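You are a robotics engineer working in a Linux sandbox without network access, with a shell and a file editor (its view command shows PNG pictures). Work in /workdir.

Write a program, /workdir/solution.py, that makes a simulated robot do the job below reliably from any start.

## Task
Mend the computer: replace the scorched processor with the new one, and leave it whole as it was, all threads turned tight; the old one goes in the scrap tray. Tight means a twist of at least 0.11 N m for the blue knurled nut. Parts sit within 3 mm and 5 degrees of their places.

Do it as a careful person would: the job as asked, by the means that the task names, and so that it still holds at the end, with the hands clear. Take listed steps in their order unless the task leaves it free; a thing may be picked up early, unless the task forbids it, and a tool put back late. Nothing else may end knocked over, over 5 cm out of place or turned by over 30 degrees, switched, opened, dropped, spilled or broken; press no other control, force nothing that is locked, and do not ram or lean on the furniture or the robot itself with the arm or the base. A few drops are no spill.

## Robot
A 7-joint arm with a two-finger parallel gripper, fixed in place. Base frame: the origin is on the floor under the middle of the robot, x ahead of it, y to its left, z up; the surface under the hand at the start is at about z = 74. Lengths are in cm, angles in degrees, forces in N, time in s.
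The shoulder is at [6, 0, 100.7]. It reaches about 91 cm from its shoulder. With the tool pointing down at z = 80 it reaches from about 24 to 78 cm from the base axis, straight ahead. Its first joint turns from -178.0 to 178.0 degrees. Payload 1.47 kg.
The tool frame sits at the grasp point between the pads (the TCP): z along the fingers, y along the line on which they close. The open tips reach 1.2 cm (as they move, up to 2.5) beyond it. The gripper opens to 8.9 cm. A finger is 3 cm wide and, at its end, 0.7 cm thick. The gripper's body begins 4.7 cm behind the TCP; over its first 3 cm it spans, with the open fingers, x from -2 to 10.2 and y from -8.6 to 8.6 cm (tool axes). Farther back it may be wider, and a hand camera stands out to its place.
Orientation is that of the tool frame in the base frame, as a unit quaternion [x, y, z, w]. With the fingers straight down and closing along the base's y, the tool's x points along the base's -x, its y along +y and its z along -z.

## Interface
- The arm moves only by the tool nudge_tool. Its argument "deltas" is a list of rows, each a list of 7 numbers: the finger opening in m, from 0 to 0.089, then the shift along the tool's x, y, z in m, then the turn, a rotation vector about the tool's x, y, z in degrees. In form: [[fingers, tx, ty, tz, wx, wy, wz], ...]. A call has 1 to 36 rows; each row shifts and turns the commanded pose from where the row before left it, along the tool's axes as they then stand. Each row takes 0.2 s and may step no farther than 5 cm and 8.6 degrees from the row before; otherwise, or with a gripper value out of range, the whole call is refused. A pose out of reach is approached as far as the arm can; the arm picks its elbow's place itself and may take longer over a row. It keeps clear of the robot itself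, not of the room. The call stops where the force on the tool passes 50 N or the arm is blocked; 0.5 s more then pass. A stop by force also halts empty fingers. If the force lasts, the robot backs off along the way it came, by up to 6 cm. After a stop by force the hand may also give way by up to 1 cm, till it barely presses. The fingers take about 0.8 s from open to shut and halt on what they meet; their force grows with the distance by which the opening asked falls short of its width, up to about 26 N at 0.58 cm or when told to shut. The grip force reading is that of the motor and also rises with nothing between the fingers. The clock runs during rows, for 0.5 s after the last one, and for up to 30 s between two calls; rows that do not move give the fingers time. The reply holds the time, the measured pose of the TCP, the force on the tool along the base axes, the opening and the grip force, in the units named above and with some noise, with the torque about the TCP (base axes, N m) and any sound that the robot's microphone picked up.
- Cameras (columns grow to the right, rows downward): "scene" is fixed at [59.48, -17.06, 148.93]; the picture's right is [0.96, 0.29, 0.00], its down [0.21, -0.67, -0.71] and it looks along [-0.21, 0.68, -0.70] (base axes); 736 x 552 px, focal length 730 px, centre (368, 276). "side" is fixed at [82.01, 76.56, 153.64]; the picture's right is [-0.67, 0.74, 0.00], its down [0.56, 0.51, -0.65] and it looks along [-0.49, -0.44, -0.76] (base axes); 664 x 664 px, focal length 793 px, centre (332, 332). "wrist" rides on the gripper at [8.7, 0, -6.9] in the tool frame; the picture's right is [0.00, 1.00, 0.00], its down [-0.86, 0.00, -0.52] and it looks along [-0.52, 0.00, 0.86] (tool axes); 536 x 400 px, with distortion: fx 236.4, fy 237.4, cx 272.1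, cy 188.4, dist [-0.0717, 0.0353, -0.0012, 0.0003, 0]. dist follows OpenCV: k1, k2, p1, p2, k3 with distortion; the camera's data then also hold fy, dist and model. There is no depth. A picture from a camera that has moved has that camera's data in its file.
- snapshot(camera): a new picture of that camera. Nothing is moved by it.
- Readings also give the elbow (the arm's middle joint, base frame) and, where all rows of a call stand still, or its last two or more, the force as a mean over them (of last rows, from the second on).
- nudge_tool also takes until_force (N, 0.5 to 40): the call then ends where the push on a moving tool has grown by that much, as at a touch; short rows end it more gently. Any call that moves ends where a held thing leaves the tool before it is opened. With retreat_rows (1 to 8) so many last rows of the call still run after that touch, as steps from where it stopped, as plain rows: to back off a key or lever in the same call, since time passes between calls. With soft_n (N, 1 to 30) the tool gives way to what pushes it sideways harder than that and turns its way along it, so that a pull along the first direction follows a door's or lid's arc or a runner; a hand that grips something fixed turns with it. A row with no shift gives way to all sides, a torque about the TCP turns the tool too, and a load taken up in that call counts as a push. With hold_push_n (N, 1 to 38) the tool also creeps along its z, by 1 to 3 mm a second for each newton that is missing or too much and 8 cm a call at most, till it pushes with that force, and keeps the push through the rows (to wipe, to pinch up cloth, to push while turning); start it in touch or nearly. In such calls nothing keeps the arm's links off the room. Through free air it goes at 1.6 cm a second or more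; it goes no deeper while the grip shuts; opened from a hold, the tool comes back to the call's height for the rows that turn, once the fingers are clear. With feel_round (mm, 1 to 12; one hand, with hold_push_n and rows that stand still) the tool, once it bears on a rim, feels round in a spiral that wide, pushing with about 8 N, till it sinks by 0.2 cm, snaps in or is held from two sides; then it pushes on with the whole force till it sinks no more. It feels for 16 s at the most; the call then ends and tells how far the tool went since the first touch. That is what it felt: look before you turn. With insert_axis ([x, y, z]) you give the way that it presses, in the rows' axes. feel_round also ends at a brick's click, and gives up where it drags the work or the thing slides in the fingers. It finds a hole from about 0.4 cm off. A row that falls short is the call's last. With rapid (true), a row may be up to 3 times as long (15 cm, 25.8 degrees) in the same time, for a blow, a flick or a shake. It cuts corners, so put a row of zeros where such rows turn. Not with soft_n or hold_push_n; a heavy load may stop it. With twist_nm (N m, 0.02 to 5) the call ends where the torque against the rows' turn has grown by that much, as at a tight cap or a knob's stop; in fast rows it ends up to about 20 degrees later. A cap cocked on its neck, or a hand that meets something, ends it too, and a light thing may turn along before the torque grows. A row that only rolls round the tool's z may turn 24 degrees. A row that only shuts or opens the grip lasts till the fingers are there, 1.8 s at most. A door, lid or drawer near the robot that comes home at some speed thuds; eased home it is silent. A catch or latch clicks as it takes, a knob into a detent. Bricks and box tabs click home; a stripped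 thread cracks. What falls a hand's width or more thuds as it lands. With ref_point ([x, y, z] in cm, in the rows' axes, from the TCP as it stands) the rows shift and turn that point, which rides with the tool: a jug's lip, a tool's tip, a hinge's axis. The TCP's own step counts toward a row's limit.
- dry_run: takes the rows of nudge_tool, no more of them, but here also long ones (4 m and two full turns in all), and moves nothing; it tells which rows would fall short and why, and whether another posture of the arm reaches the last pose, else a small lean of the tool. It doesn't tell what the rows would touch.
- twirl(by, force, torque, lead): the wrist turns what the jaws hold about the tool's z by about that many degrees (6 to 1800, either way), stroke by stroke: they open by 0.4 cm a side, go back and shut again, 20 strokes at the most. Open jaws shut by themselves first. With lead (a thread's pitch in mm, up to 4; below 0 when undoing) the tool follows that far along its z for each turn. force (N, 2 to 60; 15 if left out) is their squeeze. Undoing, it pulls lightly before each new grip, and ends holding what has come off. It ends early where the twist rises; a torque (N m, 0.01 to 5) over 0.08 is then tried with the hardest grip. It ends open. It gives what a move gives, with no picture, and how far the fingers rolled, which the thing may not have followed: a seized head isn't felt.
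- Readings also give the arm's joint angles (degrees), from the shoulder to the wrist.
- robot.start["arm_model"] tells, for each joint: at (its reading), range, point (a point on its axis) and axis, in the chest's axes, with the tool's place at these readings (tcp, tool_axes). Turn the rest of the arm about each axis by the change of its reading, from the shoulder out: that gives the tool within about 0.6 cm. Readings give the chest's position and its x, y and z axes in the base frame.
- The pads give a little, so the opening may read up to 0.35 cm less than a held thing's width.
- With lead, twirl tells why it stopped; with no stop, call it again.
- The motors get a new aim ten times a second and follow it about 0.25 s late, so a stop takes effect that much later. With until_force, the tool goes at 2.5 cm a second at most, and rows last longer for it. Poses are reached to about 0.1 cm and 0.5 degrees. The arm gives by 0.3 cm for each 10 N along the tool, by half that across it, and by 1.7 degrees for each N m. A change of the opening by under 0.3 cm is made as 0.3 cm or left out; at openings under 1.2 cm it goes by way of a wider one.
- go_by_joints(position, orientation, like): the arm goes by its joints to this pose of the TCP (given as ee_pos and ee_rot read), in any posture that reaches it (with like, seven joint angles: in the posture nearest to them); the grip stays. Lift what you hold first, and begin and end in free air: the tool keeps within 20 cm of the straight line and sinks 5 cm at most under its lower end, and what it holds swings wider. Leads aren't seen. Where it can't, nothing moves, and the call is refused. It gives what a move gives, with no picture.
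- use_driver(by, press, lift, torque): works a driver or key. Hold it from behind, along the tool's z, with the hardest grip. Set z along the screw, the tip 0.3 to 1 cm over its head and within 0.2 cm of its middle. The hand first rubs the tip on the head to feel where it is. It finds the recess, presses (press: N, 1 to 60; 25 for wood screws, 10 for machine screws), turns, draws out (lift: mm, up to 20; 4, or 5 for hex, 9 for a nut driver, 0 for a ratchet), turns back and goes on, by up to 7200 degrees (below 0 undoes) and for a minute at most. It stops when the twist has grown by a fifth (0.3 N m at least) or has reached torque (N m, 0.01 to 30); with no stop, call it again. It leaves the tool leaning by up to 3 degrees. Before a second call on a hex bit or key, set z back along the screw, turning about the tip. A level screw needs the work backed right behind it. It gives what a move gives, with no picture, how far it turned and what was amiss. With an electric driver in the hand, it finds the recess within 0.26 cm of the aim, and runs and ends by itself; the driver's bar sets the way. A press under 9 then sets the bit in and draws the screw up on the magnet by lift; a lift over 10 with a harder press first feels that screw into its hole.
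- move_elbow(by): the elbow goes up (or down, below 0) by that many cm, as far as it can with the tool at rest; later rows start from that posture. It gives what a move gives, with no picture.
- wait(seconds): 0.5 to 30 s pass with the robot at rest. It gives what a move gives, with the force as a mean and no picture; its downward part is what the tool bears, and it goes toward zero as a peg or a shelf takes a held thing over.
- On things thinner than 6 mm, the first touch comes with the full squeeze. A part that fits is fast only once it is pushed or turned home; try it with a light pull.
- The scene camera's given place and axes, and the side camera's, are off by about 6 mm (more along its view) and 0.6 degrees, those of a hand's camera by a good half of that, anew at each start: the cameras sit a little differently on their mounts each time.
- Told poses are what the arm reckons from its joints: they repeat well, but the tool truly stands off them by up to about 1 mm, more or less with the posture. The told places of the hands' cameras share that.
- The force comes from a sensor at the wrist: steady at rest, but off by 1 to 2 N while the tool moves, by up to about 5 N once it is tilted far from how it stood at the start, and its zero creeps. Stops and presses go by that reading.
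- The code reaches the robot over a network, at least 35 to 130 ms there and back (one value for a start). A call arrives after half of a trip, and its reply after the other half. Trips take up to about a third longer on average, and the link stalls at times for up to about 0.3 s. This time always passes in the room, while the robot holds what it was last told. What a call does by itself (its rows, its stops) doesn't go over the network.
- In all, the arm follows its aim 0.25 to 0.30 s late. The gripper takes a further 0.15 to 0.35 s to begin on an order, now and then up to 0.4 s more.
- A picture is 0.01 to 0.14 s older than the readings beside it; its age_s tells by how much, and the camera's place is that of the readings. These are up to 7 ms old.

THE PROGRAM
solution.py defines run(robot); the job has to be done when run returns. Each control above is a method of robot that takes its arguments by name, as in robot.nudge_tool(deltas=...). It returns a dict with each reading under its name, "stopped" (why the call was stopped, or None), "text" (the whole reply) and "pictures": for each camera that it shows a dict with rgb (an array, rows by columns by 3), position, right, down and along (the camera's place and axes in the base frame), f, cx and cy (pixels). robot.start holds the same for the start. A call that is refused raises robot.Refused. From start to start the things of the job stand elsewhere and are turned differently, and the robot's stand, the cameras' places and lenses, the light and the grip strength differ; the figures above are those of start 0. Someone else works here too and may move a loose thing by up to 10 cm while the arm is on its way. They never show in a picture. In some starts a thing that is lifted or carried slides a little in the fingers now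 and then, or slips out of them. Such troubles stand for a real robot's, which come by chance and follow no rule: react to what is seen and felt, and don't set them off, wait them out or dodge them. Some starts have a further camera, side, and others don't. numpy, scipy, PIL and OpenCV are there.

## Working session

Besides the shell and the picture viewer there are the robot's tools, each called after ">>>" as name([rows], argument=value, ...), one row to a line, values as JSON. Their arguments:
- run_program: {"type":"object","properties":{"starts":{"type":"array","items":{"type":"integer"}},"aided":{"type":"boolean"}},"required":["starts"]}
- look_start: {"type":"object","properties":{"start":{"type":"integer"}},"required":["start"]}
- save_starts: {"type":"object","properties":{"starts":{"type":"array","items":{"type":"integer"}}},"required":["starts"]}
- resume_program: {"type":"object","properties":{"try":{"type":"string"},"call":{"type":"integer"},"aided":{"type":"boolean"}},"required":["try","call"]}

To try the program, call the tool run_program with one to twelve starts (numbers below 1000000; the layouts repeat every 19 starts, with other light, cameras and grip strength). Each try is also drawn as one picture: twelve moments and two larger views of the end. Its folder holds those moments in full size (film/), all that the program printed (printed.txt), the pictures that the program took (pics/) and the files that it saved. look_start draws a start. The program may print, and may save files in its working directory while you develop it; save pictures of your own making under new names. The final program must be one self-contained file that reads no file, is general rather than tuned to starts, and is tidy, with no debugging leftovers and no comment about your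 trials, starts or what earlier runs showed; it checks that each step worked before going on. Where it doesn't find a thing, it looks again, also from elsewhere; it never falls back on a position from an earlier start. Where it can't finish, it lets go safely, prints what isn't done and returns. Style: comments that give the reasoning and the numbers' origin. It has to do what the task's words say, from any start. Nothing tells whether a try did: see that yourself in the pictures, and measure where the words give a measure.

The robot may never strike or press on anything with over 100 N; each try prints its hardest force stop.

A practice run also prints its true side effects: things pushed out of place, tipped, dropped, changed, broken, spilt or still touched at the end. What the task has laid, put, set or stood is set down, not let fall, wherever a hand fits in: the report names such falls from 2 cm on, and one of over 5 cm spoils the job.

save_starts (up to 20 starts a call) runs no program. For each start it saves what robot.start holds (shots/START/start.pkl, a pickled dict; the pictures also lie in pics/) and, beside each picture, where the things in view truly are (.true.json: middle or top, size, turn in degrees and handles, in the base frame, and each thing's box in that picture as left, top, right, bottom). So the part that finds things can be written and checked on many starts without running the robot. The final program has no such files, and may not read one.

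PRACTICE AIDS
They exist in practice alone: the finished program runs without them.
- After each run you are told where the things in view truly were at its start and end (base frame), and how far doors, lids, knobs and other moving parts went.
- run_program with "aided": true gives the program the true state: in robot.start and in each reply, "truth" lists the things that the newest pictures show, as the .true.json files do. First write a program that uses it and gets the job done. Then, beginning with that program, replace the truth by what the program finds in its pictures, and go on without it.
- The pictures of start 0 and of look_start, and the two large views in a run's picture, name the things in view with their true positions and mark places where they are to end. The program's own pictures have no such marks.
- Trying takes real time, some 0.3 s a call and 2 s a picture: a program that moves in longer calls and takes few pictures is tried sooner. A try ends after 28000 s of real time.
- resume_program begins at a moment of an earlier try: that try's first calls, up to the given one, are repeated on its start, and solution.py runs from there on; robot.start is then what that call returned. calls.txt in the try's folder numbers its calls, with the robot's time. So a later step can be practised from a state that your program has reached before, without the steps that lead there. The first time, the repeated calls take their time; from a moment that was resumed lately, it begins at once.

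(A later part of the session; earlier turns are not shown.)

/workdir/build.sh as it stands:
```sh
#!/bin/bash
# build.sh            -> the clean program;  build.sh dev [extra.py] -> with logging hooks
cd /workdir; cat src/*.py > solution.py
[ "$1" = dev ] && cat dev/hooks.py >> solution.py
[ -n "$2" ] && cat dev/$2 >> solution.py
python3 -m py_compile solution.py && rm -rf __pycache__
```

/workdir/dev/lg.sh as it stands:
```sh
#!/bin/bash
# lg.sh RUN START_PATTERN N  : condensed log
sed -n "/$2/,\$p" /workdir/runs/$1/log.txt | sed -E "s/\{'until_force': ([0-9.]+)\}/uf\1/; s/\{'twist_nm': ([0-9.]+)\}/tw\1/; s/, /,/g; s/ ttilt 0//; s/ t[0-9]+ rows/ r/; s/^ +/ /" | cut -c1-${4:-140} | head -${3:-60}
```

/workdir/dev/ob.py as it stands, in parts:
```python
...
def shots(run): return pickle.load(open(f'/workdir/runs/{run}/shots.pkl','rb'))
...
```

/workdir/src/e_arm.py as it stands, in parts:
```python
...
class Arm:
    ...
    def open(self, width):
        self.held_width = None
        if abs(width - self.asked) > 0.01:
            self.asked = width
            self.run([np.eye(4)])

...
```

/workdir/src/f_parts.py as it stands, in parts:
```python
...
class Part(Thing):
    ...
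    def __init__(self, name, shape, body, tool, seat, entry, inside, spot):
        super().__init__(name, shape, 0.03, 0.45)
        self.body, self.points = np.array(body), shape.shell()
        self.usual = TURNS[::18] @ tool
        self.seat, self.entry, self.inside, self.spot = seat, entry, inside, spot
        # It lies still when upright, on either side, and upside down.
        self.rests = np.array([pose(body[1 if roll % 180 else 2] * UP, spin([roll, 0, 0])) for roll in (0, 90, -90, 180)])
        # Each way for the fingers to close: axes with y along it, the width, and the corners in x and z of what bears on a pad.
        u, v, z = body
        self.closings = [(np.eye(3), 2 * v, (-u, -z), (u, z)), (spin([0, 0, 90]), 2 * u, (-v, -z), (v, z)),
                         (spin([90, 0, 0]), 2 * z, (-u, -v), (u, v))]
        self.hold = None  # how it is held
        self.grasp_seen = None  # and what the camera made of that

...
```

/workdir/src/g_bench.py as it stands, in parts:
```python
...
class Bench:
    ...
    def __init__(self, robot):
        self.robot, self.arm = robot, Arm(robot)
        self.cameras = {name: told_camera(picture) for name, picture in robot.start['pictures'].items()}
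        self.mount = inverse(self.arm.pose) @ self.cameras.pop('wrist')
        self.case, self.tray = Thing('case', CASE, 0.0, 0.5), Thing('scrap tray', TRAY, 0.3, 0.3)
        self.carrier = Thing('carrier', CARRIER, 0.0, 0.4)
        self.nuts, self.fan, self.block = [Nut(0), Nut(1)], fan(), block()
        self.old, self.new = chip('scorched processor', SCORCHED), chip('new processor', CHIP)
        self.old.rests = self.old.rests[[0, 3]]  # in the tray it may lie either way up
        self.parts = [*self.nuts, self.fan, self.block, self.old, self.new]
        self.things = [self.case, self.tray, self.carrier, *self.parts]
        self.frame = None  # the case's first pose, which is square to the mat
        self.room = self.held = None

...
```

```bash
cd /workdir && sed -i "s/super().__init__(name, shape, 0.03, 0.45)/super().__init__(name, shape, 0.03, 0.4)/" src/f_parts.py && sed -i "s/Thing('scrap tray', TRAY, 0.3, 0.3)/Thing('scrap tray', TRAY, 0.35, 0.22)/" src/g_bench.py && ./build.sh dev
```

```text
(no output)
```

>>> run_program(starts=[0,11], aided=true)

```text
start 0: the program ran to its end; ended at 1084 s after 659 calls; force stops 0; side effects: none; picture: runs/019_start0/film.png
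truly, at the start (base frame, cm): new processor middle [29.5, 57.1, 76.1], turned -33.0 degrees; finned cooling block middle [40.7, 40.7, 78.7], turned -45.0 degrees; processor fan middle [40.7, 40.7, 81.3], turned -45.0 degrees; blue knurled nut middle [37.4, 43.9, 83.0], turned -45.0 degrees; blue knurled nut middle [43.9, 37.4, 83.0], turned -45.0 degrees; scrap tray top [61.8, 30.0, 74.4], turned -45.0 degrees; processor carrier middle [29.5, 57.1, 74.9], turned -33.0 degrees
truly, at the end (base frame, cm): new processor middle [40.6, 40.5, 76.8], turned -45.0 degrees; finned cooling block middle [40.6, 40.6, 78.8], turned -45.0 degrees; processor fan middle [40.6, 40.6, 81.3], turned -45.0 degrees; blue knurled nut middle [37.4, 43.8, 83.0], turned 126.0 degrees; blue knurled nut middle [43.9, 37.3, 83.0], turned 55.0 degrees; scorched processor middle [61.8, 29.9, 74.7], turned -105.0 degrees; scrap tray top [61.8, 30.0, 74.4], turned -45.0 degrees; open computer case middle [40.6, 40.6, 78.6], turned -45.0 degrees; processor carrier middle [29.5, 57.1, 74.9], turned -33.0 degrees; computer leaflet middle [63.9, 58.1, 87.3], turned -31.0 degrees; scrap tray middle [61.8, 30.0, 75.2], turned -45.0 degrees
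Done: the new processor is in, and both nuts are tight.
calls 659 time 1084.3

start 11: the program ran to its end; ended at 1263 s after 793 calls; force stops 0; side effects: none; picture: runs/019_start11/film.png
truly, at the start (base frame, cm): new processor middle [39.0, 57.1, 76.1], turned -62.0 degrees; finned cooling block middle [47.7, 40.7, 78.7], turned -45.0 degrees; processor fan middle [47.7, 40.7, 81.3], turned -45.0 degrees; blue knurled nut middle [44.5, 43.9, 83.0], turned -45.0 degrees; blue knurled nut middle [51.0, 37.4, 83.0], turned -45.0 degrees; scrap tray top [61.1, 21.6, 74.4], turned -52.0 degrees; open computer case middle [47.7, 40.7, 78.6], turned -45.0 degrees
truly, at the end (base frame, cm): new processor middle [47.7, 40.6, 76.8], turned -44.0 degrees; finned cooling block middle [47.8, 40.7, 78.7], turned -45.0 degrees; processor fan middle [47.7, 40.6, 81.3], turned -45.0 degrees; blue knurled nut middle [44.5, 43.9, 83.0], turned 136.0 degrees; blue knurled nut middle [51.0, 37.4, 83.0], turned 37.0 degrees; scorched processor middle [61.2, 21.5, 74.7], turned -136.0 degrees; scrap tray top [61.1, 21.6, 74.4], turned -52.0 degrees; open computer case middle [47.7, 40.6, 78.6], turned -45.0 degrees; processor carrier middle [39.0, 57.1, 74.9], turned -62.0 degrees; computer leaflet middle [72.6, 54.3, 87.3], turned -40.0 degrees; scrap tray middle [61.1, 21.6, 75.2], turned -52.0 degrees
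[insert new processor #339] Mishap: the new processor did not go in.
Done: the new processor is in, and both nuts are tight.
calls 793 time 1262.8
```

```bash
cd /workdir; dev/lg.sh 019_start11 "^insert new" 75 170
```

```text
insert new processor #282 t480
 fit[40] chip c0.87 o0.64 s0.87 moved [-0.12,0.07,0.23] [0.0,1.7,0.2] err [-0.08,0.31,0.25] yaw -0.4
 fit[40] case c0.43 o0.80 s0.77 moved [-0.13,-0.0,0.0] [0.0,0.0,0.1] err [0.01,0.09] yaw 0.2
 settle 4 calls left [-0.0,-0.01,-0.03] [0.2,-0.2,0.1] target [47.7,40.7,79.69]
 #290 r 9 uf2.5 p[47.67,40.77,79.42] F[-0.1,0.7,-0.5] T0.01 w4.0 g24.4 j7 -75.4 @ 8: touch; the commanded pose now lies on the row's line,as far along as the tool got
 #291 r 4 uf2.5 p[47.67,40.77,79.42] F[0.1,1.1,-0.9] T0.03 w4.0 g25.0 j7 -75.4 @ 2: touch; the commanded pose now lies on the row's line,as far along as the tool got
 fit[41] chip c0.80 o0.66 s0.89 moved [-0.03,0.01,0.06] [-0.0,0.7,0.1] err [-0.03,0.32,0.33] yaw -0.2 ttilt 1
 fit[41] case c0.45 o0.81 s0.73 moved [0.02,0.02,0.0] [0.0,0.0,-0.0] err [0.03,0.09] yaw 0.2
 settle 6 calls left [0.0,-0.01,0.0] [0.2,-0.2,0.0] target [47.72,40.7,79.69]
 #301 r 9 uf2.5 p[47.65,40.75,79.4] F[0.1,0.7,-0.4] T0.02 w4.0 g24.4 j7 -75.5 @ 9: touch; the commanded pose now lies on the row's line,as far along as the tool got
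 #302 r 4 uf2.5 p[47.65,40.75,79.4] F[-0.6,1.2,-0.3] T0.03 w4.0 g24.8 j7 -75.6 @ 4: touch; the commanded pose now lies on the row's line,as far along as the tool got
 fit[42] chip c0.78 o0.67 s0.89 moved [-0.04,0.01,0.08] [-0.0,1.2,0.1] err [-0.08,0.25,0.31] yaw -0.2 ttilt 1
 fit[42] case c0.44 o0.81 s0.73 moved [0.02,-0.01,0.0] [0.0,0.0,-0.1] err [0.04,0.07] yaw 0.1
 settle 10 calls left [-0.01,0.02,0.05] [-0.1,0.1,0.1] target [47.78,40.63,79.69]
 #316 r 8 uf2.5 p[47.78,40.64,79.62] F[-0.3,-0.1,-0.8] T-0.03 w4.0 g24.7 j7 -75.5 @ 4: touch; the commanded pose now lies on the row's line,as far along as the tool got
 fit[43] chip c0.82 o0.65 s0.89 moved [-0.04,0.01,0.07] [-0.0,1.0,0.1] err [-0.04,0.25,0.32] yaw -0.2 ttilt 1
 fit[43] case c0.45 o0.80 s0.77 moved [0.01,-0.01,0.0] [0.0,0.0,0.1] err [0.04,0.06] yaw 0.2
 settle 3 calls left [-0.01,0.01,-0.03] [-0.2,0.2,-0.0] target [47.68,40.72,79.69]
 #323 r 9 uf2.5 p[47.67,40.79,79.4] F[0.0,0.5,-0.5] T0.0 w4.0 g24.5 j7 -75.4 @ 7: touch; the commanded pose now lies on the row's line,as far along as the tool got
 #324 r 4 uf2.5 p[47.67,40.78,79.38] F[0.1,1.1,-0.5] T0.01 w4.0 g25.0 j7 -75.5 @ 4: touch; the commanded pose now lies on the row's line,as far along as the tool got
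 fit[44] chip c0.79 o0.67 s0.89 moved [-0.03,0.01,0.07] [0.0,1.4,0.3] err [-0.07,0.23,0.32] yaw -0.0 ttilt 1
 fit[44] case c0.43 o0.81 s0.77 moved [-0.02,-0.02,0.0] [0.0,0.0,-0.0] err [0.01,0.06] yaw 0.2
 settle 3 calls left [0.01,-0.01,-0.01] [0.2,-0.2,0.1] target [47.75,40.72,79.69]
 #331 r 9 uf2.5 p[47.78,40.72,79.63] F[-0.4,0.0,-0.9] T-0.03 w4.0 g24.5 j7 -75.9 @ 3: touch; the commanded pose now lies on the row's line,as far along as the tool got
 fit[45] chip c0.77 o0.65 s0.89 moved [-0.03,0.01,0.06] [-0.1,1.4,0.2] err [-0.03,0.23,0.31] yaw -0.0 ttilt 1
 fit[45] case c0.45 o0.80 s0.80 moved [0.01,0.01,0.0] [0.0,0.0,0.1] err [0.02,0.06] yaw 0.3
 settle 2 calls left [-0.01,0.0,-0.09] [-0.1,0.2,-0.2] target [47.67,40.62,79.69]
 #337 r 10 uf2.5 p[47.66,40.65,79.62] F[0.8,1.2,-0.5] T-0.03 w4.0 g24.6 j7 -75.7 @ 7: touch; the commanded pose now lies on the row's line,as far along as the tool got
 #338 r 7 uf2.5 p[47.67,40.7,79.59] F[0.3,1.2,-0.4] T0.0 w4.0 g24.6 j7 -75.7 @ 4: touch; the commanded pose now lies on the row's line,as far along as the tool got
!! Failed in insert: the new processor did not go in #339 p[47.6,40.6,80.6]
free_hand  #339 t545
set_down new processor #339 t545
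 fit[46] chip c1.21 o0.65 s0.82 moved [-0.04,0.01,0.08] [-0.0,1.4,0.2] err [-0.1,0.25,0.36] yaw -0.1 ttilt 1
 #344 r 23 uf2.5 p[32.82,44.78,76.88] F[-0.5,0.3,-0.7] T-0.04 w4.0 g24.7 j7 -59.2 @ 14: touch; the commanded pose now lies on the row's line,as far along as the tool got
 #345 r 11 uf2.5 p[32.83,44.78,76.88] F[-0.3,0.3,-0.3] T-0.04 w4.0 g25.0 j7 -59.2 @ 3: touch; the commanded pose now lies on the row's line,as far along as the tool got
 fit[47] chip c0.97 o0.64 s1.00 moved [0.12,-0.05,0.0] [0.0,0.0,-1.1] err [-0.02,0.0,0.01] yaw 0.1
overview  #351 t563
 fit[48] case c0.48 o0.79 s0.97 moved [0.05,0.06,0.0] [0.0,0.0,-0.4] err [0.1,0.07] yaw -0.0
 fit[48] tray c0.86 o0.58 s0.66 moved [-0.1,0.02,0.0] [0.0,0.0,0.1] err [0.01,0.2] yaw 0.3
 fit[48] carrier c1.05 o0.76 s0.70 moved [-0.01,-0.04,0.0] [0.0,0.0,0.0] err [0.05,0.11] yaw -89.9
 fit[48] nut c0.74 o0.60 s0.89 moved [0.06,0.28,0.0] [0.0,0.0,0.3] err [0.22,0.19,0.09] yaw 121.3
 fit[48] nut c0.83 o0.65 s1.00 moved [0.02,0.26,0.0] [0.0,0.0,-0.3] err [0.15,0.23,0.09] yaw 125.7
 fit[48] fan c1.08 o0.61 s0.86 moved [0.13,0.25,0.0] [0.0,0.0,-0.5] err [0.25,0.14,0.04] yaw -0.6
 fit[48] block c0.73 o0.66 s0.89 moved [0.04,0.11,0.0] [0.0,0.0,0.2] err [0.06,0.13,0.04] yaw 0.0
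 fit[48] old c0.47 o0.78 s0.86 moved [-0.04,0.19,0.0] [0.0,0.0,0.3] err [0.07,0.06,0.01] yaw 1.0
 fit[48] chip c0.98 o0.66 s0.91 moved [0.1,0.2,0.0] [0.0,0.0,-0.2] err [0.19,0.07,0.01] yaw -0.1
pick new processor #355 t569
 fit[49] chip c1.02 o0.64 s0.85 moved [-0.05,0.01,0.0] [0.0,0.0,-0.3] err [-0.05,0.05,0.01] yaw -0.2
 settle 1 calls left [0.01,0.0,-0.0] [-0.2,0.1,0.1] target [32.86,44.73,77.69]
 #361 r 4 uf2.5 p[32.86,44.76,76.85] F[-0.1,0.0,-0.7] T-0.02 w5.0 g0.1 j7 -58.6 
 fit[50] chip c1.16 o0.66 s0.84 moved [-0.05,0.01,0.04] [-0.3,-2.0,0.1] err [-0.07,0.09,0.05] yaw 0.0
 #365 r 1 uf10 p[32.86,44.71,77.17] F[0.1,-0.1,-1.4] T-0.02 w4.0 g24.3 j7 -58.7 
insert new processor #365 t583
 fit[51] chip c0.79 o0.69 s0.81 moved [-0.01,0.0,0.02] [-0.2,-0.0,-0.1] err [-0.04,0.17,0.13] yaw -0.7
 fit[51] case c0.43 o0.80 s0.82 moved [-0.03,-0.02,0.0] [0.0,0.0,-0.2] err [-0.01,0.07] yaw 0.2
 settle 5 calls left [0.02,0.01,-0.03] [0.0,-0.3,-0.0] target [47.7,40.76,79.91]
 #374 r 9 uf2.5 p[47.73,40.75,79.36] F[-0.2,0.4,-1.3] T-0.02 w4.0 g24.0 j7 -77.0 
 #375 r 6 uf2.5 p[47.75,40.74,79.35] F[-0.2,0.1,-0.3] T-0.02 w4.0 g24.5 j7 -77.0 @ 5: touch; the commanded pose now lies on the row's line,as far along as the tool got
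overview  #377 t601
 fit[52] case c0.38 o0.82 s0.98 moved [0.11,0.06,0.0] [0.0,0.0,-0.1] err [0.11,0.03] yaw 0.0
 fit[52] tray c0.87 o0.57 s0.71 moved [-0.05,0.04,0.0] [0.0,0.0,-0.0] err [0.05,0.17] yaw 0.2
 fit[52] carrier c1.06 o0.74 s0.64 moved [0.03,0.0,0.0] [0.0,0.0,0.0] err [0.03,0.06] yaw -89.9
 fit[52] nut c0.71 o0.64 s0.92 moved [0.08,0.27,0.0] [0.0,0.0,-0.1] err [0.23,0.17,0.09] yaw 121.0
 fit[52] nut c0.77 o0.64 s0.92 moved [0.08,0.25,0.0] [0.0,0.0,0.2] err [0.18,0.19,0.09] yaw 126.3
 fit[52] fan c1.06 o0.59 s0.83 moved [0.19,0.26,0.0] [0.0,0.0,-0.4] err [0.3,0.11,0.04] yaw -0.6
 fit[52] block c0.72 o0.65 s0.80 moved [0.11,0.17,0.0] [0.0,0.0,0.0] err [0.14,0.12,0.04] yaw -0.2
 fit[52] old c0.44 o0.78 s0.88 moved [-0.07,0.25,0.0] [0.0,0.0,-0.2] err [0.13,0.04,0.01] yaw 0.5
sits_right new processor #381 t608
 fit[55] case c0.46 o0.81 s0.82 moved [-0.01,0.05,0.0] [0.0,0.0,0.1] err [0.02,0.11] yaw 0.3
 exam[55] new processor c0.64 o0.72 s0.82 scores [2.54,2.18,2.18,2.15,-0.25,-0.25,-0.25,-0.25] moved [-0.01,-0.03,0.03] [-0.2,-0.6,0.5] z 76.82 tilt 1 err [-0.01,0.1,0.02
pick cooling block #390 t625
 fit[56] block c0.86 o0.62 s0.81 moved [-0.0,0.01,0.0] [0.0,0.0,0.0] err [-0.04,0.09,0.04] yaw -0.2
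 settle 2 calls left [0.02,0.02,-0.0] [0.2,0.2,0.1] target [43.86,23.19,80.52]
 #397 r 15 uf2.5 p[43.86,23.19,76.75] F[-0.1,0.2,-0.5] T-0.02 w5.99 g0.1 j7 -69.9 
 fit[57] block c0.64 o0.61 s0.83 moved [-0.0,-0.0,-0.04] [0.0,-0.2,-0.1] err [-0.04,0.11,-0.01] yaw 0.8
```

```bash
cd /workdir && dev/lg.sh 019_start0 "^run_on" 110 130
```

```text
run_on blue nut #419 t710
 #425 r 10 tw0.12 p[37.41,43.81,85.38] F[1.0,-1.7,-0.2] T0.0 w2.51 g25.4 j7 106.8 
 #431 r 10 tw0.12 p[37.44,43.75,85.35] F[1.1,-3.1,0.4] T0.01 w2.58 g25.2 j7 118.9 
 #437 r 10 tw0.12 p[37.43,43.77,85.31] F[0.3,0.0,-0.1] T0.03 w2.58 g25.5 j7 120.7 
 #443 r 10 tw0.12 p[37.43,43.78,85.26] F[0.1,-0.2,-0.1] T0.01 w2.58 g25.5 j7 119.5 
 #449 r 10 tw0.12 p[37.39,43.79,85.3] F[0.8,0.5,0.3] T0.04 w2.58 g25.1 j7 119.7 
 #455 r 10 tw0.12 p[37.45,43.7,85.15] F[2.2,-1.9,-0.1] T-0.02 w2.58 g25.1 j7 119.7 
 #461 r 10 tw0.12 p[37.41,43.83,85.12] F[-3.0,0.6,0.3] T0.02 w2.58 g25.6 j7 119.3 
 #467 r 10 tw0.12 p[37.44,43.77,85.18] F[0.3,-2.6,1.7] T-0.01 w2.58 g25.6 j7 120.0 
 #473 r 10 tw0.12 p[37.38,43.82,84.98] F[-2.5,1.3,0.1] T-0.01 w2.58 g25.0 j7 119.7 
overview  #475 t805
 fit[62] case c0.41 o0.80 s0.91 moved [0.02,-0.05,0.0] [0.0,0.0,0.0] err [0.05,-0.08] yaw 0.1
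 fit[62] tray c0.88 o0.45 s0.48 moved [-0.05,-0.03,0.0] [0.0,0.0,-0.2] err [-0.04,-0.1] yaw -0.3
 fit[62] carrier c1.03 o0.70 s0.64 moved [-0.01,-0.07,0.0] [0.0,0.0,0.2] err [0.03,-0.01] yaw 0.4
 fit[62] nut c0.78 o0.54 s0.94 moved [-0.01,0.16,0.0] [0.0,0.0,0.0] err [0.05,0.11,0.05] yaw 126.8
 fit[62] old c0.55 o0.71 s0.89 moved [0.06,0.05,0.0] [0.0,0.0,0.4] err [0.06,-0.18,-0.03] yaw 0.5
pick blue nut #479 t811
 fit[63] nut c0.85 o0.64 s0.71 moved [-0.04,0.06,0.0] [0.0,0.0,0.6] err [-0.04,0.06,0.05] yaw 127.4
 settle 1 calls left [-0.0,0.01,0.02] [0.3,-0.1,0.1] target [29.76,26.16,78.55]
 #485 r 8 uf2.5 p[29.75,26.12,76.74] F[0.2,-0.3,-0.3] T0.0 w3.57 g0.0 j7 -85.3 
 fit[64] nut c0.77 o0.51 s0.78 moved [0.02,0.01,-0.0] [-0.0,-0.4,-0.0] err [-0.03,-0.04,-0.05] yaw 126.9 ttilt 1
 #489 r 1 uf10 p[29.75,26.11,77.18] F[0.4,-0.8,-0.5] T0.01 w2.55 g25.7 j7 -85.9 
insert blue nut #489 t826
 fit[65] nut c0.88 o0.57 s0.83 moved [0.08,-0.0,-0.09] [0.1,-0.6,0.0] err [0.03,-0.1,-0.08] yaw 127.0
 fit[65] case c0.32 o0.77 s0.89 moved [0.01,-0.02,0.0] [0.0,0.0,-0.0] err [0.06,-0.06] yaw 0.0
 settle 4 calls left [-0.02,-0.01,0.03] [-0.2,0.2,-0.1] target [43.94,37.27,86.35]
 #497 r 11 uf2.5 p[43.94,37.29,85.86] F[0.1,-0.5,-0.5] T0.01 w2.55 g25.1 j7 -84.5 
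 #498 r 3 uf2.5 p[43.92,37.28,85.62] F[0.3,0.0,0.0] T0.0 w2.55 g25.1 j7 -84.4 
 #499 r 16 uf2.5 p[43.94,37.3,85.52] F[-0.4,-0.7,-0.3] T0.0 w2.55 g25.1 j7 -84.3 @ 3: touch; the commanded pose now lies on the ro
run_on blue nut #499 t841
 #505 r 10 tw0.12 p[43.92,37.27,85.43] F[0.5,2.0,-0.3] T0.02 w2.51 g24.8 j7 111.2 
 #511 r 10 tw0.12 p[43.93,37.31,85.34] F[-0.3,1.7,-0.2] T0.02 w2.55 g25.3 j7 119.6 
 #517 r 10 tw0.12 p[43.93,37.22,85.37] F[0.5,-3.2,0.4] T0.0 w2.55 g25.9 j7 120.6 
 #523 r 10 tw0.12 p[43.94,37.19,85.24] F[0.3,-3.6,0.8] T-0.01 w2.55 g25.7 j7 120.5 
 #529 r 10 tw0.12 p[43.94,37.24,85.2] F[1.0,0.1,0.4] T0.01 w2.55 g25.7 j7 120.2 
 #535 r 10 tw0.12 p[43.95,37.24,85.13] F[0.3,-3.4,0.3] T0.04 w2.55 g26.0 j7 118.9 
 #541 r 10 tw0.12 p[43.97,37.15,85.14] F[0.9,-3.9,0.5] T0.01 w2.55 g25.7 j7 119.6 
 #547 r 10 tw0.12 p[43.91,37.26,85.07] F[-0.3,-0.4,-0.4] T0.0 w2.55 g25.4 j7 120.9 
 #553 r 10 tw0.12 p[43.92,37.23,85.05] F[0.4,-3.7,0.1] T0.03 w2.55 g25.5 j7 119.3 
overview  #555 t934
 fit[66] case c0.41 o0.80 s0.90 moved [0.08,0.02,0.0] [0.0,0.0,0.0] err [0.13,-0.1] yaw 0.0
 fit[66] tray c0.89 o0.46 s0.50 moved [-0.01,0.04,0.0] [0.0,0.0,0.0] err [0.04,-0.08] yaw -0.0
 fit[66] carrier c1.03 o0.71 s0.66 moved [0.01,-0.06,0.0] [0.0,0.0,0.4] err [0.05,-0.02] yaw 0.7
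 fit[66] old c0.60 o0.72 s0.91 moved [-0.0,0.13,0.0] [0.0,0.0,0.7] err [0.15,-0.15,-0.03] yaw 0.7
twist_home blue nut #559 t941
 fit[67] case c0.37 o0.78 s0.94 moved [0.04,-0.03,0.0] [0.0,0.0,-0.0] err [0.06,-0.11] yaw 0.0
 settle 2 calls left [0.01,0.0,0.02] [0.4,0.1,-0.0] target [37.41,43.74,87.3]
 #566 r 9 uf2.5 p[37.43,43.7,85.14] F[0.8,-1.0,-0.2] T0.01 w3.53 g0.1 j7 -77.2 
 #570 r 35 tw0.09 p[37.4,43.75,84.94] F[-0.1,2.5,-0.2] T0.03 w2.58 g25.3 j7 109.9 
 #575 r 35 tw0.09 p[37.36,43.73,84.92] F[-0.2,-2.0,-0.7] T-0.05 w2.51 g25.6 j7 35.4 @ 23: the torque grew by the amount asked; the
 #576 r 1 {} p[37.36,43.73,84.92] F[0.2,-0.6,-0.1] T0.12 w2.51 g25.5 j7 39.1 
 #577 r 1 {} p[37.36,43.73,84.92] F[-0.1,-0.8,-0.5] T0.12 w2.51 g25.2 j7 42.9 
 #578 r 1 {} p[37.36,43.74,84.92] F[0.5,-1.1,-0.3] T0.14 w2.51 g25.2 j7 46.4 
 #579 r 1 {} p[37.36,43.74,84.92] F[0.4,-0.8,-0.7] T0.15 w2.51 g25.6 j7 50.3 
 #580 r 1 {} p[37.36,43.74,84.91] F[0.2,-0.8,-0.4] T0.17 w2.51 g25.3 j7 54.2 
 #581 r 1 {} p[37.36,43.75,84.9] F[0.4,-0.8,-0.7] T0.2 w2.51 g25.5 j7 58.1 
twist_home blue nut #583 t985
 fit[68] case c0.32 o0.80 s0.88 moved [0.01,0.03,0.0] [0.0,0.0,-0.0] err [0.09,-0.1] yaw 0.0
 settle 1 calls left [-0.01,-0.02,0.01] [-0.2,-0.2,-0.1] target [43.95,37.25,87.3]
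 #589 r 9 uf2.5 p[43.93,37.27,85.27] F[0.2,-0.9,-0.1] T0.01 w3.53 g0.1 j7 -89.7 
 #590 r 1 uf2.5 p[43.93,37.26,85.16] F[0.6,-0.8,-0.3] T0.01 w3.53 g0.1 j7 -89.7 
 #594 r 35 tw0.09 p[43.92,37.26,84.96] F[-0.4,-0.7,-0.2] T0.01 w2.51 g25.1 j7 -61.8 @ 11: the torque grew by the amount asked; the
 #595 r 1 {} p[43.92,37.26,84.96] F[0.5,-0.9,-0.5] T0.08 w2.51 g25.1 j7 -58.1 
 #596 r 1 {} p[43.92,37.26,84.96] F[0.8,-0.7,-0.9] T0.09 w2.51 g25.0 j7 -54.0 
 #597 r 1 {} p[43.92,37.26,84.95] F[0.0,-1.1,0.0] T0.09 w2.51 g25.5 j7 -50.4 
 #598 r 1 {} p[43.92,37.27,84.95] F[0.5,-1.0,-0.5] T0.12 w2.51 g25.0 j7 -46.3 
 #599 r 1 {} p[43.93,37.27,84.95] F[0.0,-0.7,0.1] T0.11 w2.51 g25.3 j7 -42.7 
 #600 r 1 {} p[43.93,37.27,84.95] F[0.8,-0.6,-0.5] T0.1 w2.51 g25.4 j7 -38.5 
 #601 r 1 {} p[43.93,37.27,84.95] F[0.2,-0.6,-0.6] T0.1 w2.51 g24.9 j7 -34.8 
 #602 r 1 {} p[43.93,37.27,84.95] F[-0.1,-1.1,-0.5] T0.12 w2.51 g25.0 j7 -31.0 
 #607 r 35 tw0.09 p[43.99,37.2,85.01] F[-0.2,-1.8,-0.4] T-0.07 w2.51 g25.2 j7 -111.1 @ 3: the torque grew by the amount asked; the
 #608 r 1 {} p[43.99,37.2,85.01] F[0.9,-1.0,-0.6] T0.09 w2.51 g25.6 j7 -107.6 
 #609 r 1 {} p[43.98,37.19,85.0] F[0.6,-1.3,-0.5] T0.09 w2.51 g25.1 j7 -103.6 
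 #610 r 1 {} p[43.98,37.19,85.0] F[0.4,-1.3,-0.7] T0.1 w2.51 g25.0 j7 -99.8 
 #611 r 1 {} p[43.98,37.19,85.0] F[-0.1,-0.7,-0.6] T0.09 w2.51 g24.7 j7 -96.1 
 #612 r 1 {} p[43.98,37.18,85.0] F[0.5,-1.0,-0.2] T0.1 w2.51 g25.0 j7 -92.1 
 #613 r 1 {} p[43.97,37.18,85.0] F[0.2,-1.5,-0.5] T0.15 w2.51 g25.2 j7 -88.4 
 #614 r 1 {} p[43.97,37.18,85.0] F[0.1,-1.1,-0.4] T0.1 w2.51 g25.2 j7 -84.6 
 #615 r 1 {} p[43.95,37.21,84.99] F[0.3,-0.7,-0.3] T0.08 w2.51 g25.8 j7 -80.5 
twist_home blue nut #617 t1028
 fit[69] case c0.38 o0.78 s0.93 moved [-0.01,-0.02,0.0] [0.0,0.0,-0.0] err [0.07,-0.1] yaw -0.0
 settle 8 calls left [-0.03,-0.03,0.05] [0.0,0.1,-0.2] target [37.42,43.76,87.3]
 #630 r 9 uf2.5 p[37.43,43.76,85.23] F[0.6,-0.6,-0.4] T0.01 w3.53 g0.0 j7 -77.8 
 #634 r 35 tw0.09 p[37.46,43.74,85.01] F[2.2,-0.2,-0.2] T-0.21 w2.51 g25.1 j7 -113.8 @ 3: the torque grew by the amount asked; the
 #635 r 1 {} p[37.39,43.75,85.01] F[0.9,-1.2,0.6] T0.24 w2.51 g25.1 j7 -110.5 
sits_right blue nut #637 t1049
 fit[72] case c0.39 o0.79 s0.89 moved [-0.0,0.0,0.0] [0.0,0.0,-0.0] err [0.07,-0.09] yaw -0.1
 exam[72] blue nut c0.73 o0.61 s0.67 scores [2.32,2.32,2.32,2.32,1.75,1.75,1.75,1.75] moved [0.03,-0.02,-0.11] [-1.8,-1.9,0.2] z 8
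sits_right blue nut #647 t1062
 fit[75] case c0.37 o0.80 s0.89 moved [-0.02,-0.02,0.0] [0.0,0.0,-0.1] err [0.04,-0.09] yaw -0.1
 exam[75] blue nut c0.87 o0.63 s0.76 scores [2.58,2.58,2.58,2.58,1.97,1.97,1.97,1.97] moved [0.01,0.01,-0.06] [-0.9,-0.5,0.9] z 82
overview  #656 t1077
 fit[76] case c0.41 o0.80 s0.93 moved [0.07,0.05,0.0] [0.0,0.0,0.1] err [0.13,-0.1] yaw -0.1
 fit[76] tray c0.89 o0.46 s0.48 moved [-0.0,0.02,0.0] [0.0,0.0,-0.1] err [0.03,-0.1] yaw -0.1
 fit[76] carrier c1.03 o0.71 s0.64 moved [0.02,-0.02,0.0] [0.0,0.0,0.2] err [0.09,0.01] yaw 0.4
 fit[76] old c0.60 o0.71 s0.91 moved [0.03,0.11,0.0] [0.0,0.0,0.5] err [0.13,-0.17,-0.03] yaw 0.5
fix [8.28,-0.03,-6.79] table 73.99846866106974
```

```bash
cd /workdir && cat > dev/t13.py <<'E'
import pickle,sys
S=pickle.load(open(f'/workdir/runs/{sys.argv[1]}/shots.pkl','rb'))
for i,s in enumerate(S):
    if i==2 or (i>=int(sys.argv[2]) and s['tag'] in('twist_home','overview','insert','sits_right')):
        print(i,s['tag'],*[f"{t['name'][:9]} z{t['centre'][2]} y{t['yaw']} t{t['tilt']} |" for t in s['truth'] if t['name'] in('blue knurled nut','processor fan','finned cooling block') and 'centre' in t])
print([t for t in S[-1]['truth'] if 'nut' in t['name']][0])
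E
python3 dev/t13.py 019_start0 61; python3 dev/t13.py 019_start11 76; dev/lg.sh 019_start11 "^twist_home" 80 200 | grep -v -e fit -e settle -e uf2 | sed -E 's/p\[[^]]*\]//; s/ w2.5[0-9] g[0-9.]+//; s/@.*/STOP/; s/ r 1 \{\}//; s/F\[[^]]*\]//' | tr '\n' ' '
```

```text
2 survey finned co z78.7 y-45.0 t0 | processor z81.3 y-45.0 t0 | blue knur z83.0 y-45.0 t0 | blue knur z83.0 y-45.0 t0 |
61 insert finned co z78.7 y-45.0 t0 | processor z81.3 y-45.0 t0 | blue knur z85.3 y-179.0 t1 | blue knur z74.7 y-172.0 t0 |
62 overview finned co z78.7 y-45.0 t0 | processor z81.3 y-45.0 t0 | blue knur z83.0 y-180.0 t0 | blue knur z74.7 y-172.0 t0 |
65 insert finned co z78.7 y-45.0 t0 | processor z81.3 y-45.0 t0 | blue knur z83.0 y-180.0 t0 | blue knur z85.3 y-172.0 t0 |
66 overview finned co z78.7 y-45.0 t0 | processor z81.3 y-45.0 t0 | blue knur z83.0 y-180.0 t0 | blue knur z83.0 y-177.0 t0 |
67 twist_home finned co z78.7 y-45.0 t0 | processor z81.3 y-45.0 t0 | blue knur z83.0 y-180.0 t0 | blue knur z83.0 y-177.0 t0 |
68 twist_home finned co z78.8 y-45.0 t1 | processor z81.4 y-44.0 t1 | blue knur z83.0 y126.0 t0 | blue knur z83.0 y-177.0 t0 |
69 twist_home finned co z78.8 y-45.0 t0 | processor z81.3 y-45.0 t0 | blue knur z83.0 y126.0 t0 | blue knur z83.0 y54.0 t0 |
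70 sits_right finned co z78.8 y-45.0 t0 | processor z81.3 y-45.0 t0 | blue knur z83.0 y126.0 t0 | blue knur z83.0 y55.0 t0 |
71 sits_right finned co z78.8 y-45.0 t0 | processor z81.3 y-45.0 t0 | blue knur z83.0 y126.0 t0 | blue knur z83.0 y55.0 t0 |
72 sits_right finned co z78.8 y-45.0 t0 | processor z81.3 y-45.0 t0 | blue knur z83.0 y126.0 t0 | blue knur z83.0 y55.0 t0 |
73 sits_right finned co z78.8 y-45.0 t0 | processor z81.3 y-45.0 t0 | blue knur z83.0 y126.0 t0 | blue knur z83.0 y55.0 t0 |
74 sits_right finned co z78.8 y-45.0 t0 | processor z81.3 y-45.0 t0 | blue knur z83.0 y126.0 t0 | blue knur z83.0 y55.0 t0 |
75 sits_right finned co z78.8 y-45.0 t0 | processor z81.3 y-45.0 t0 | blue knur z83.0 y126.0 t0 | blue knur z83.0 y55.0 t0 |
76 overview finned co z78.8 y-45.0 t0 | processor z81.3 y-45.0 t0 | blue knur z83.0 y126.0 t0 | blue knur z83.0 y55.0 t0 |
{'name': 'blue knurled nut', 'centre': [37.4, 43.8, 83.0], 'size': [2.6, 2.6, 1.5], 'yaw': 126.0, 'tilt': 0, 'foot_top_z': [82.2, 83.7]}
2 survey finned co z78.7 y-45.0 t0 | processor z81.3 y-45.0 t0 | blue knur z83.0 y-45.0 t0 | blue knur z83.0 y-45.0 t0 |
76 insert finned co z78.7 y-45.0 t0 | processor z81.3 y-45.0 t0 | blue knur z83.1 y-166.0 t0 | blue knur z85.3 y-171.0 t0 |
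77 insert finned co z78.7 y-45.0 t0 | processor z81.3 y-45.0 t0 | blue knur z83.1 y-166.0 t0 | blue knur z85.3 y-171.0 t0 |
78 insert finned co z78.7 y-45.0 t0 | processor z81.3 y-45.0 t0 | blue knur z83.1 y-166.0 t0 | blue knur z85.2 y-171.0 t0 |
79 insert finned co z78.7 y-45.0 t0 | processor z81.3 y-45.0 t0 | blue knur z83.1 y-166.0 t0 | blue knur z85.2 y-171.0 t0 |
80 overview finned co z78.7 y-45.0 t0 | processor z81.3 y-45.0 t0 | blue knur z83.1 y-166.0 t0 | blue knur z83.1 y-167.0 t0 |
81 twist_home finned co z78.7 y-45.0 t0 | processor z81.3 y-45.0 t0 | blue knur z83.1 y-166.0 t0 | blue knur z83.1 y-167.0 t0 |
82 twist_home finned co z78.8 y-45.0 t1 | processor z81.4 y-45.0 t1 | blue knur z83.0 y136.0 t0 | blue knur z83.1 y-167.0 t0 |
83 twist_home finned co z78.8 y-45.0 t0 | processor z81.3 y-45.0 t0 | blue knur z83.0 y136.0 t0 | blue knur z83.0 y70.0 t0 |
84 twist_home finned co z78.8 y-45.0 t0 | processor z81.3 y-45.0 t0 | blue knur z83.0 y136.0 t0 | blue knur z83.0 y70.0 t0 |
85 twist_home finned co z78.7 y-45.0 t0 | processor z81.3 y-45.0 t0 | blue knur z83.0 y136.0 t0 | blue knur z83.0 y37.0 t0 |
86 sits_right finned co z78.7 y-45.0 t0 | processor z81.3 y-45.0 t0 | blue knur z83.0 y136.0 t0 | blue knur z83.0 y37.0 t0 |
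87 sits_right finned co z78.7 y-45.0 t0 | processor z81.3 y-45.0 t0 | blue knur z83.0 y136.0 t0 | blue knur z83.0 y37.0 t0 |
88 sits_right finned co z78.7 y-45.0 t0 | processor z81.3 y-45.0 t0 | blue knur z83.0 y136.0 t0 | blue knur z83.0 y37.0 t0 |
89 sits_right finned co z78.7 y-45.0 t0 | processor z81.3 y-45.0 t0 | blue knur z83.0 y136.0 t0 | blue knur z83.0 y37.0 t0 |
90 sits_right finned co z78.7 y-45.0 t0 | processor z81.3 y-45.0 t0 | blue knur z83.0 y136.0 t0 | blue knur z83.0 y37.0 t0 |
91 sits_right finned co z78.7 y-45.0 t0 | processor z81.3 y-45.0 t0 | blue knur z83.0 y136.0 t0 | blue knur z83.0 y37.0 t0 |
92 overview finned co z78.7 y-45.0 t0 | processor z81.3 y-45.0 t0 | blue knur z83.0 y136.0 t0 | blue knur z83.0 y37.0 t0 |
{'name': 'blue knurled nut', 'centre': [44.5, 43.9, 83.0], 'size': [2.6, 2.6, 1.5], 'yaw': 136.0, 'tilt': 0, 'foot_top_z': [82.2, 83.7]}
twist_home blue nut #662 t1076  #675 r 35 tw0.09   T0.02 j7 105.8   #680 r 35 tw0.09   T-0.1 j7 42.2 STOP  #681   T0.11 j7 45.3   #682   T0.1 j7 48.9   #683   T0.14 j7 52.8   #684   T0.15 j7 56.4   #685   T0.15 j7 60.2   #686   T0.17 j7 63.7  twist_home blue nut #688 t1125  #701 r 35 tw0.09   T-0.05 j7 -65.5 STOP  #702   T0.07 j7 -62.2   #703   T0.05 j7 -58.5   #704   T0.05 j7 -54.8   #705   T0.07 j7 -50.9   #706   T0.09 j7 -47.3   #707   T0.09 j7 -43.9   #708   T0.07 j7 -39.9   #709   T0.11 j7 -36.5   #714 r 35 tw0.09   T-0.07 j7 -111.7 STOP  #715   T0.09 j7 -108.4   #716   T0.08 j7 -104.7   #717   T0.07 j7 -101.2   #718   T0.1 j7 -97.2   #719   T0.09 j7 -93.6   #720   T0.07 j7 -90.1   #721   T0.08 j7 -86.4   #722   T0.09 j7 -82.7  twist_home blue nut #724 t1169  #734 r 35 tw0.09   T-0.14 j7 -115.3 STOP  #735   T0.22 j7 -112.3  twist_home blue nut #737 t1187  #748 r 35 tw0.09   T-0.06 j7 -116.4 STOP  #749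   T0.08 j7 -112.9   #750   T0.1 j7 -109.1   #751   T0.11 j7 -105.7   #752   T0.1 j7 -101.8   #753   T0.09 j7 -98.4   #754   T0.1 j7 -94.8   #755   T0.12 j7 -91.1   #756   T0.14 j7 -87.3  twist_home blue nut #758 t1210  #768 r 35 tw0.09   T-0.16 j7 -115.3 STOP  #769   T0.22 j7 -112.4  sits_right blue nut #771 t1227  exam[88] blue nut c0.61 o0.63 s0.70 scores [2.26,2.26,2.26,2.26,1.73,1.73,1.73,1.73] moved [-0.04,0.0,-0.07] [-1.1,0.8,88.9] z 82.97 tilt 1 err [-0.03,0.08,-0.03] yaw -91.8 sits_right blue nut #781 t1241  exam[91] blue nut c0.78 o0.65 s0.81 scores [2.56,2.56,2.56,2.56,1.96,1.96,1.96,1.96] moved [-0.04,-0.01,-0.02] [-1.2,0.6,88.0] z 83.01 tilt 1 err [0.01,0.07,0.01] yaw 6.2 overview  #790 t1255 fix [8.67,-0.18,-6.46] table 74.03548900527433 
```

```bash
cd /workdir && for d in runs/0[01]*_start*; do [ -f $d/log.txt ] && echo -n "$(basename $d):$(grep -oE 'w2\.[45][0-9] g[0-9.]+' $d/log.txt | sed -n 3p | sed 's/.* g//') "; done; echo; ls runs | tr '\n' ' ' | cut -c1-900; dev/lg.sh 019_start11 "^insert blue" 400 200 | grep -A22 "^insert blue" | tail -24 | cut -c1-150
```

```text
010_start0: 010_start1: 010_start2: 010_start3: 010_start4: 010_start5: 016_start0:24.8 016_start7:24.5 017_start0:25.4 017_start10:26.9 017_start13:21.7 017_start7:19.5 018_start0:25.3 018_start10:26.9 018_start13:24.2 018_start7:21.9 019_start0:25.1 019_start11:21.7 
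002_start0 003_start0 004_start0 005_start0 006_start0 007_start0 008_start1 008_start10 008_start12 008_start13 008_start16 008_start17 008_start2 008_start5 008_start6 008_start7 008_start8 008_start9 009_start0 010_start0 010_start1 010_start2 010_start3 010_start4 010_start5 011_start4 012_start4 013_start4 014_start4 015_start4 016_start0 016_start7 017_start0 017_start10 017_start13 017_start7 018_start0 018_start10 018_start13 018_start7 019_start0 019_start11 
--
insert blue nut #563 t923
 fit[76] nut c0.66 o0.67 s0.74 moved [0.07,0.0,-0.06] [-0.0,-0.4,-0.0] err [0.07,0.08,-0.11] yaw 126.1
 fit[76] case c0.28 o0.82 s0.96 moved [0.06,-0.02,0.0] [0.0,0.0,0.1] err [0.09,0.14] yaw 0.3
 settle 11 calls left [-0.01,-0.03,0.08] [-0.0,-0.1,0.1] target [51.1,37.46,86.37]
 #578 r 10 uf2.5 p[51.11,37.46,85.93] F[-0.2,0.6,-0.3] T0.0 w2.57 g26.9 j7 -75.4 @ 10: touch; the commanded pose now lies on the row's line,as far alo
 #579 r 4 uf2.5 p[51.09,37.47,85.86] F[-0.3,0.3,-0.7] T0.0 w2.57 g27.6 j7 -75.3 @ 4: touch; the commanded pose now lies on the row's line,as far along
 fit[77] nut c0.70 o0.67 s0.74 moved [0.07,0.0,-0.06] [0.0,-0.4,0.0] err [0.04,0.06,-0.12] yaw 126.3
 fit[77] case c0.29 o0.82 s0.96 moved [-0.02,0.01,0.0] [0.0,0.0,-0.1] err [0.08,0.16] yaw 0.2
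 settle 2 calls left [-0.02,0.01,-0.01] [-0.0,-0.1,0.1] target [51.09,37.48,86.37]
 #585 r 11 uf2.5 p[51.1,37.46,85.93] F[-0.1,0.3,-0.7] T-0.01 w2.57 g27.3 j7 -75.4 @ 10: touch; the commanded pose now lies on the row's line,as far al
 #586 r 4 uf2.5 p[51.08,37.46,85.88] F[-0.1,0.0,-0.7] T0.0 w2.57 g27.3 j7 -75.4 @ 4: touch; the commanded pose now lies on the row's line,as far along
 fit[78] nut c0.73 o0.67 s0.74 moved [0.06,0.0,-0.05] [0.0,-0.4,0.0] err [0.01,0.09,-0.03] yaw 126.3
 fit[78] case c0.29 o0.82 s0.99 moved [-0.0,-0.02,0.0] [0.0,0.0,0.0] err [0.06,0.15] yaw 0.2
 settle 4 calls left [-0.01,-0.03,0.01] [0.0,0.1,-0.1] target [51.12,37.41,86.37]
 #594 r 11 uf2.5 p[51.13,37.43,85.96] F[0.0,0.2,-0.4] T0.01 w2.57 g27.3 j7 -75.2 @ 8: touch; the commanded pose now lies on the row's line,as far alon
 #595 r 4 uf2.5 p[51.11,37.44,85.93] F[-0.3,0.3,-0.3] T0.0 w2.57 g27.1 j7 -75.2 @ 4: touch; the commanded pose now lies on the row's line,as far along
 fit[79] nut c0.70 o0.67 s0.74 moved [0.06,0.0,-0.05] [-0.0,-0.1,0.0] err [0.04,0.1,-0.04] yaw 126.1
 fit[79] case c0.28 o0.82 s0.98 moved [0.01,0.02,0.0] [0.0,0.0,-0.0] err [0.08,0.15] yaw 0.2
 settle 1 calls left [-0.01,0.02,0.02] [0.0,0.1,-0.1] target [51.04,37.52,86.37]
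 #600 r 11 uf2.5 p[51.04,37.51,85.72] F[-0.1,-0.1,-0.9] T0.0 w2.57 g26.8 j7 -75.1 
 #601 r 17 uf2.5 p[51.03,37.46,85.55] F[-0.5,-0.7,-1.0] T-0.02 w2.57 g26.9 j7 -75.0 @ 4: touch; the commanded pose now lies on the row's line,as far a
 #602 r 14 uf2.5 p[51.03,37.46,85.55] F[0.3,0.1,-0.7] T-0.02 w2.57 g27.2 j7 -75.0 @ 5: touch; the commanded pose now lies on the row's line,as far alo
run_on blue nut #602 t974
```

```bash
cd /workdir && for d in runs/008_start* runs/010_start* runs/01[1-5]_start*; do echo -n "$(basename $d):"; cat $d/log.txt $d/printed.txt 2>/dev/null | grep -oE '(g|grip|G)[ =]?[12][0-9]\.[0-9]+' | sed -E 's/[a-zA-Z= ]//g' | sort -n | awk '{a[NR]=$1} END{printf "%s/%s  ", a[int(NR/2)+1], a[NR]}'; done; echo; head -3 runs/008_start1/calls.txt | cut -c1-200
```

```text
008_start1:/  008_start10:/  008_start12:/  008_start13:/  008_start16:/  008_start17:/  008_start2:/  008_start5:/  008_start6:/  008_start7:/  008_start8:/  008_start9:/  010_start0:/  010_start1:/  010_start2:/  010_start3:/  010_start4:/  010_start5:/  011_start4:/  012_start4:/  013_start4:/  014_start4:/  015_start4:/  
1 3.0 s nudge_tool
2 3.2 s snapshot
3 9.3 s nudge_tool
```

```bash
cd /workdir && ls runs/010_start1; head -c 600 runs/010_start1/printed.txt; for d in runs/010_start* runs/01[1-5]_start*; do echo -n "$(basename $d): "; cat $d/*.txt | grep -oE ' g ?[0-9]+\.[0-9]+' | sed -E 's/[a-zA-Z= ]//g' | sort -n | awk '$1>5{a[++n]=$1} END{printf "%s/%s\n", a[int(n/2)+1], a[n]}'; done
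```

```text
calls.txt
film
film.png
log.txt
pics
printed.txt
shots.pkl
solution.py
LOST nut 207.2 [4.58, -5.95, 87.52]
LOST processor fan 282.5 [10.1, -16.45, 82.74]
010_start0: /
010_start1: /
010_start2: /
010_start3: /
010_start4: /
010_start5: /
011_start4: /
012_start4: /
013_start4: /
014_start4: /
015_start4: /
```

```bash
cd /workdir && grep -m3 -n "uf\|until" runs/010_start1/log.txt | cut -c1-220; for d in runs/010_start* runs/01[1-5]_start*; do echo -n "$(basename $d): "; cat $d/log.txt | grep -oE '\b(g|gf|grip|G) ?[0-9]+\.[0-9]+' | sed -E 's/[a-zA-Z= ]//g' | sort -n | awk '$1>5{a[++n]=$1} END{printf "%s/%s\n", a[int(n/2)+1], a[n]}'; done
```

```text
010_start0: /
010_start1: /
010_start2: /
010_start3: /
010_start4: /
010_start5: /
011_start4: /
012_start4: /
013_start4: /
014_start4: /
015_start4: /cat: runs/011_start4/log.txt: No such file or directory
cat: runs/012_start4/log.txt: No such file or directory
cat: runs/013_start4/log.txt: No such file or directory
cat: runs/014_start4/log.txt: No such file or directory
cat: runs/015_start4/log.txt: No such file or directory
```

```bash
cd /workdir && sed -n 30,36p runs/010_start1/log.txt | cut -c1-200; sed -n 1,8p runs/011_start4/printed.txt | cut -c1-200; grep -l "13\.[0-9]" runs/0{10,11,12,13,14,15}*/printed.txt
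```

```text
end t254 [0.06, -0.01, 88.91] h135.2 F [-0.3, 0.6, -0.1] w 6.23 
runs/015_start4/printed.txt
```

```bash
cd /workdir && cat dev/ob.py | head -60; cat > dev/t14.py <<'E'
import pickle,glob,numpy as np
N={3:'blue knurled nut',4:'blue knurled nut',5:'processor fan',6:'finned cooling block',7:'scorched processor',8:'new processor'}
for f in sorted(glob.glob('/workdir/runs/01[6-9]*/shots.pkl')+glob.glob('/workdir/runs/02*/shots.pkl')):
    S=pickle.load(open(f,'rb')); prev=None; out=[]
    for i,s in enumerate(S):
        h=s.get('held')
        if h is None or not s['truth']: prev=None; continue
        c=[t for t in s['truth'] if t['name']==N[h] and 'centre' in t]
        if not c: continue
        t=min(c,key=lambda t:np.linalg.norm(np.array(t['centre'])-s['p'])); d=s['R'].T@(np.array(t['centre'])-s['p'])
        if prev is not None and prev[0]==h:
            e=d-prev[1]
            if np.abs(e).max()>0.17 or t['tilt']>2: out.append(f"{i}:{N[h][:6]} {np.round(e,2).tolist()} tilt{t['tilt']}")
        else: prev=(h,d)
    print(f.split('/')[-2],out)
E
python3 dev/t14.py
```

```text
# offline bench
import sys,pickle,glob,time,copy,numpy as np,cv2
sys.path.insert(0,'/workdir/dev')
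for f in sorted(glob.glob('/workdir/src/[a-h]_*.py')): exec(compile(open(f).read(),f,'exec'))
np.set_printoptions(suppress=True,linewidth=200,precision=2)
_st=pickle.load(open('/workdir/shots/0/start.pkl','rb'))
class _Rb: start=_st
def shots(run): return pickle.load(open(f'/workdir/runs/{run}/shots.pkl','rb'))
def mk(s): return View(s['pic'],s['camera'],*((pose(s['p'],s['R']),s['w']) if s['cam']=='wrist' else ()))
TN=['open computer case','scrap tray','processor carrier','blue knurled nut','blue knurled nut','processor fan','finned cooling block','scorched processor','new processor']
def bench(S):
    j=Job(_Rb); k=next(i for i,s in enumerate(S) if s['known'][0] is not None and s['known'][3] is not None)
    j.frame=S[k]['known'][0]; mount=inverse(pose(S[k+1]['p'],S[k+1]['R']))@S[k+1]['camera']; V=[mk(s) for s in S[:k+1] if s['cam']=='wrist']
    for v in V: v.camera=v.tool@mount
    sc=mk(S[k]); fit=Fit([Evidence(sc,COMPUTER,[])],j.frame,freedom(j.frame,(1,1,.3,.3,.3,1))); sc.camera=j.frame@inverse(fit.pose)@sc.camera
    j.room=Room(j.frame,V+[sc]); return j
def state(j,s):
    for k,t in enumerate(j.things): t.pose=s['known'][k]; t.lost=t.pose is None or k in s.get('lost',[])
def err(s,k,T):
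    c=[t for t in s['truth'] if t['name']==TN[k] and 'centre' in t]
    if not c: return None
    t=min(c,key=lambda t:length(np.array(t['centre'])-T[:3,3])); return T[:3,3]-t['centre'],round(float(wrap(yaw_of(T)-t['yaw'])),1),t['tilt']
def desc(f): return f"c{f.colour:.2f} o{f.outline:.2f} s{f.share:.2f} ={f.score:.2f} z{f.pose[2,3]:.1f} tilt {tilt_of(f.pose):.0f}"
016_start0 ['26:new pr [0.0, -0.02, 0.15] tilt4', '27:new pr [-0.03, -0.0, 0.22] tilt4', '28:new pr [-0.05, -0.07, 0.24] tilt4', '29:new pr [-0.04, -0.04, 0.25] tilt4', '30:new pr [-0.13, 0.02, 0.3] tilt6']
016_start7 []
017_start0 ['33:finned [0.09, 0.03, 0.67] tilt1', '47:blue k [0.02, 0.03, -0.01] tilt3']
017_start10 ['17:proces [0.0, -0.02, 0.68] tilt1']
017_start13 []
017_start7 []
018_start0 []
018_start10 []
018_start13 []
018_start7 []
019_start0 ['20:blue k [-0.08, -0.02, -0.0] tilt3', '25:proces [-0.1, -0.01, 0.64] tilt0', '30:finned [0.02, 0.09, 0.65] tilt0', '40:new pr [-0.1, 0.01, 0.08] tilt4']
019_start11 ['35:scorch [-0.05, 0.22, -0.02] tilt0']
```

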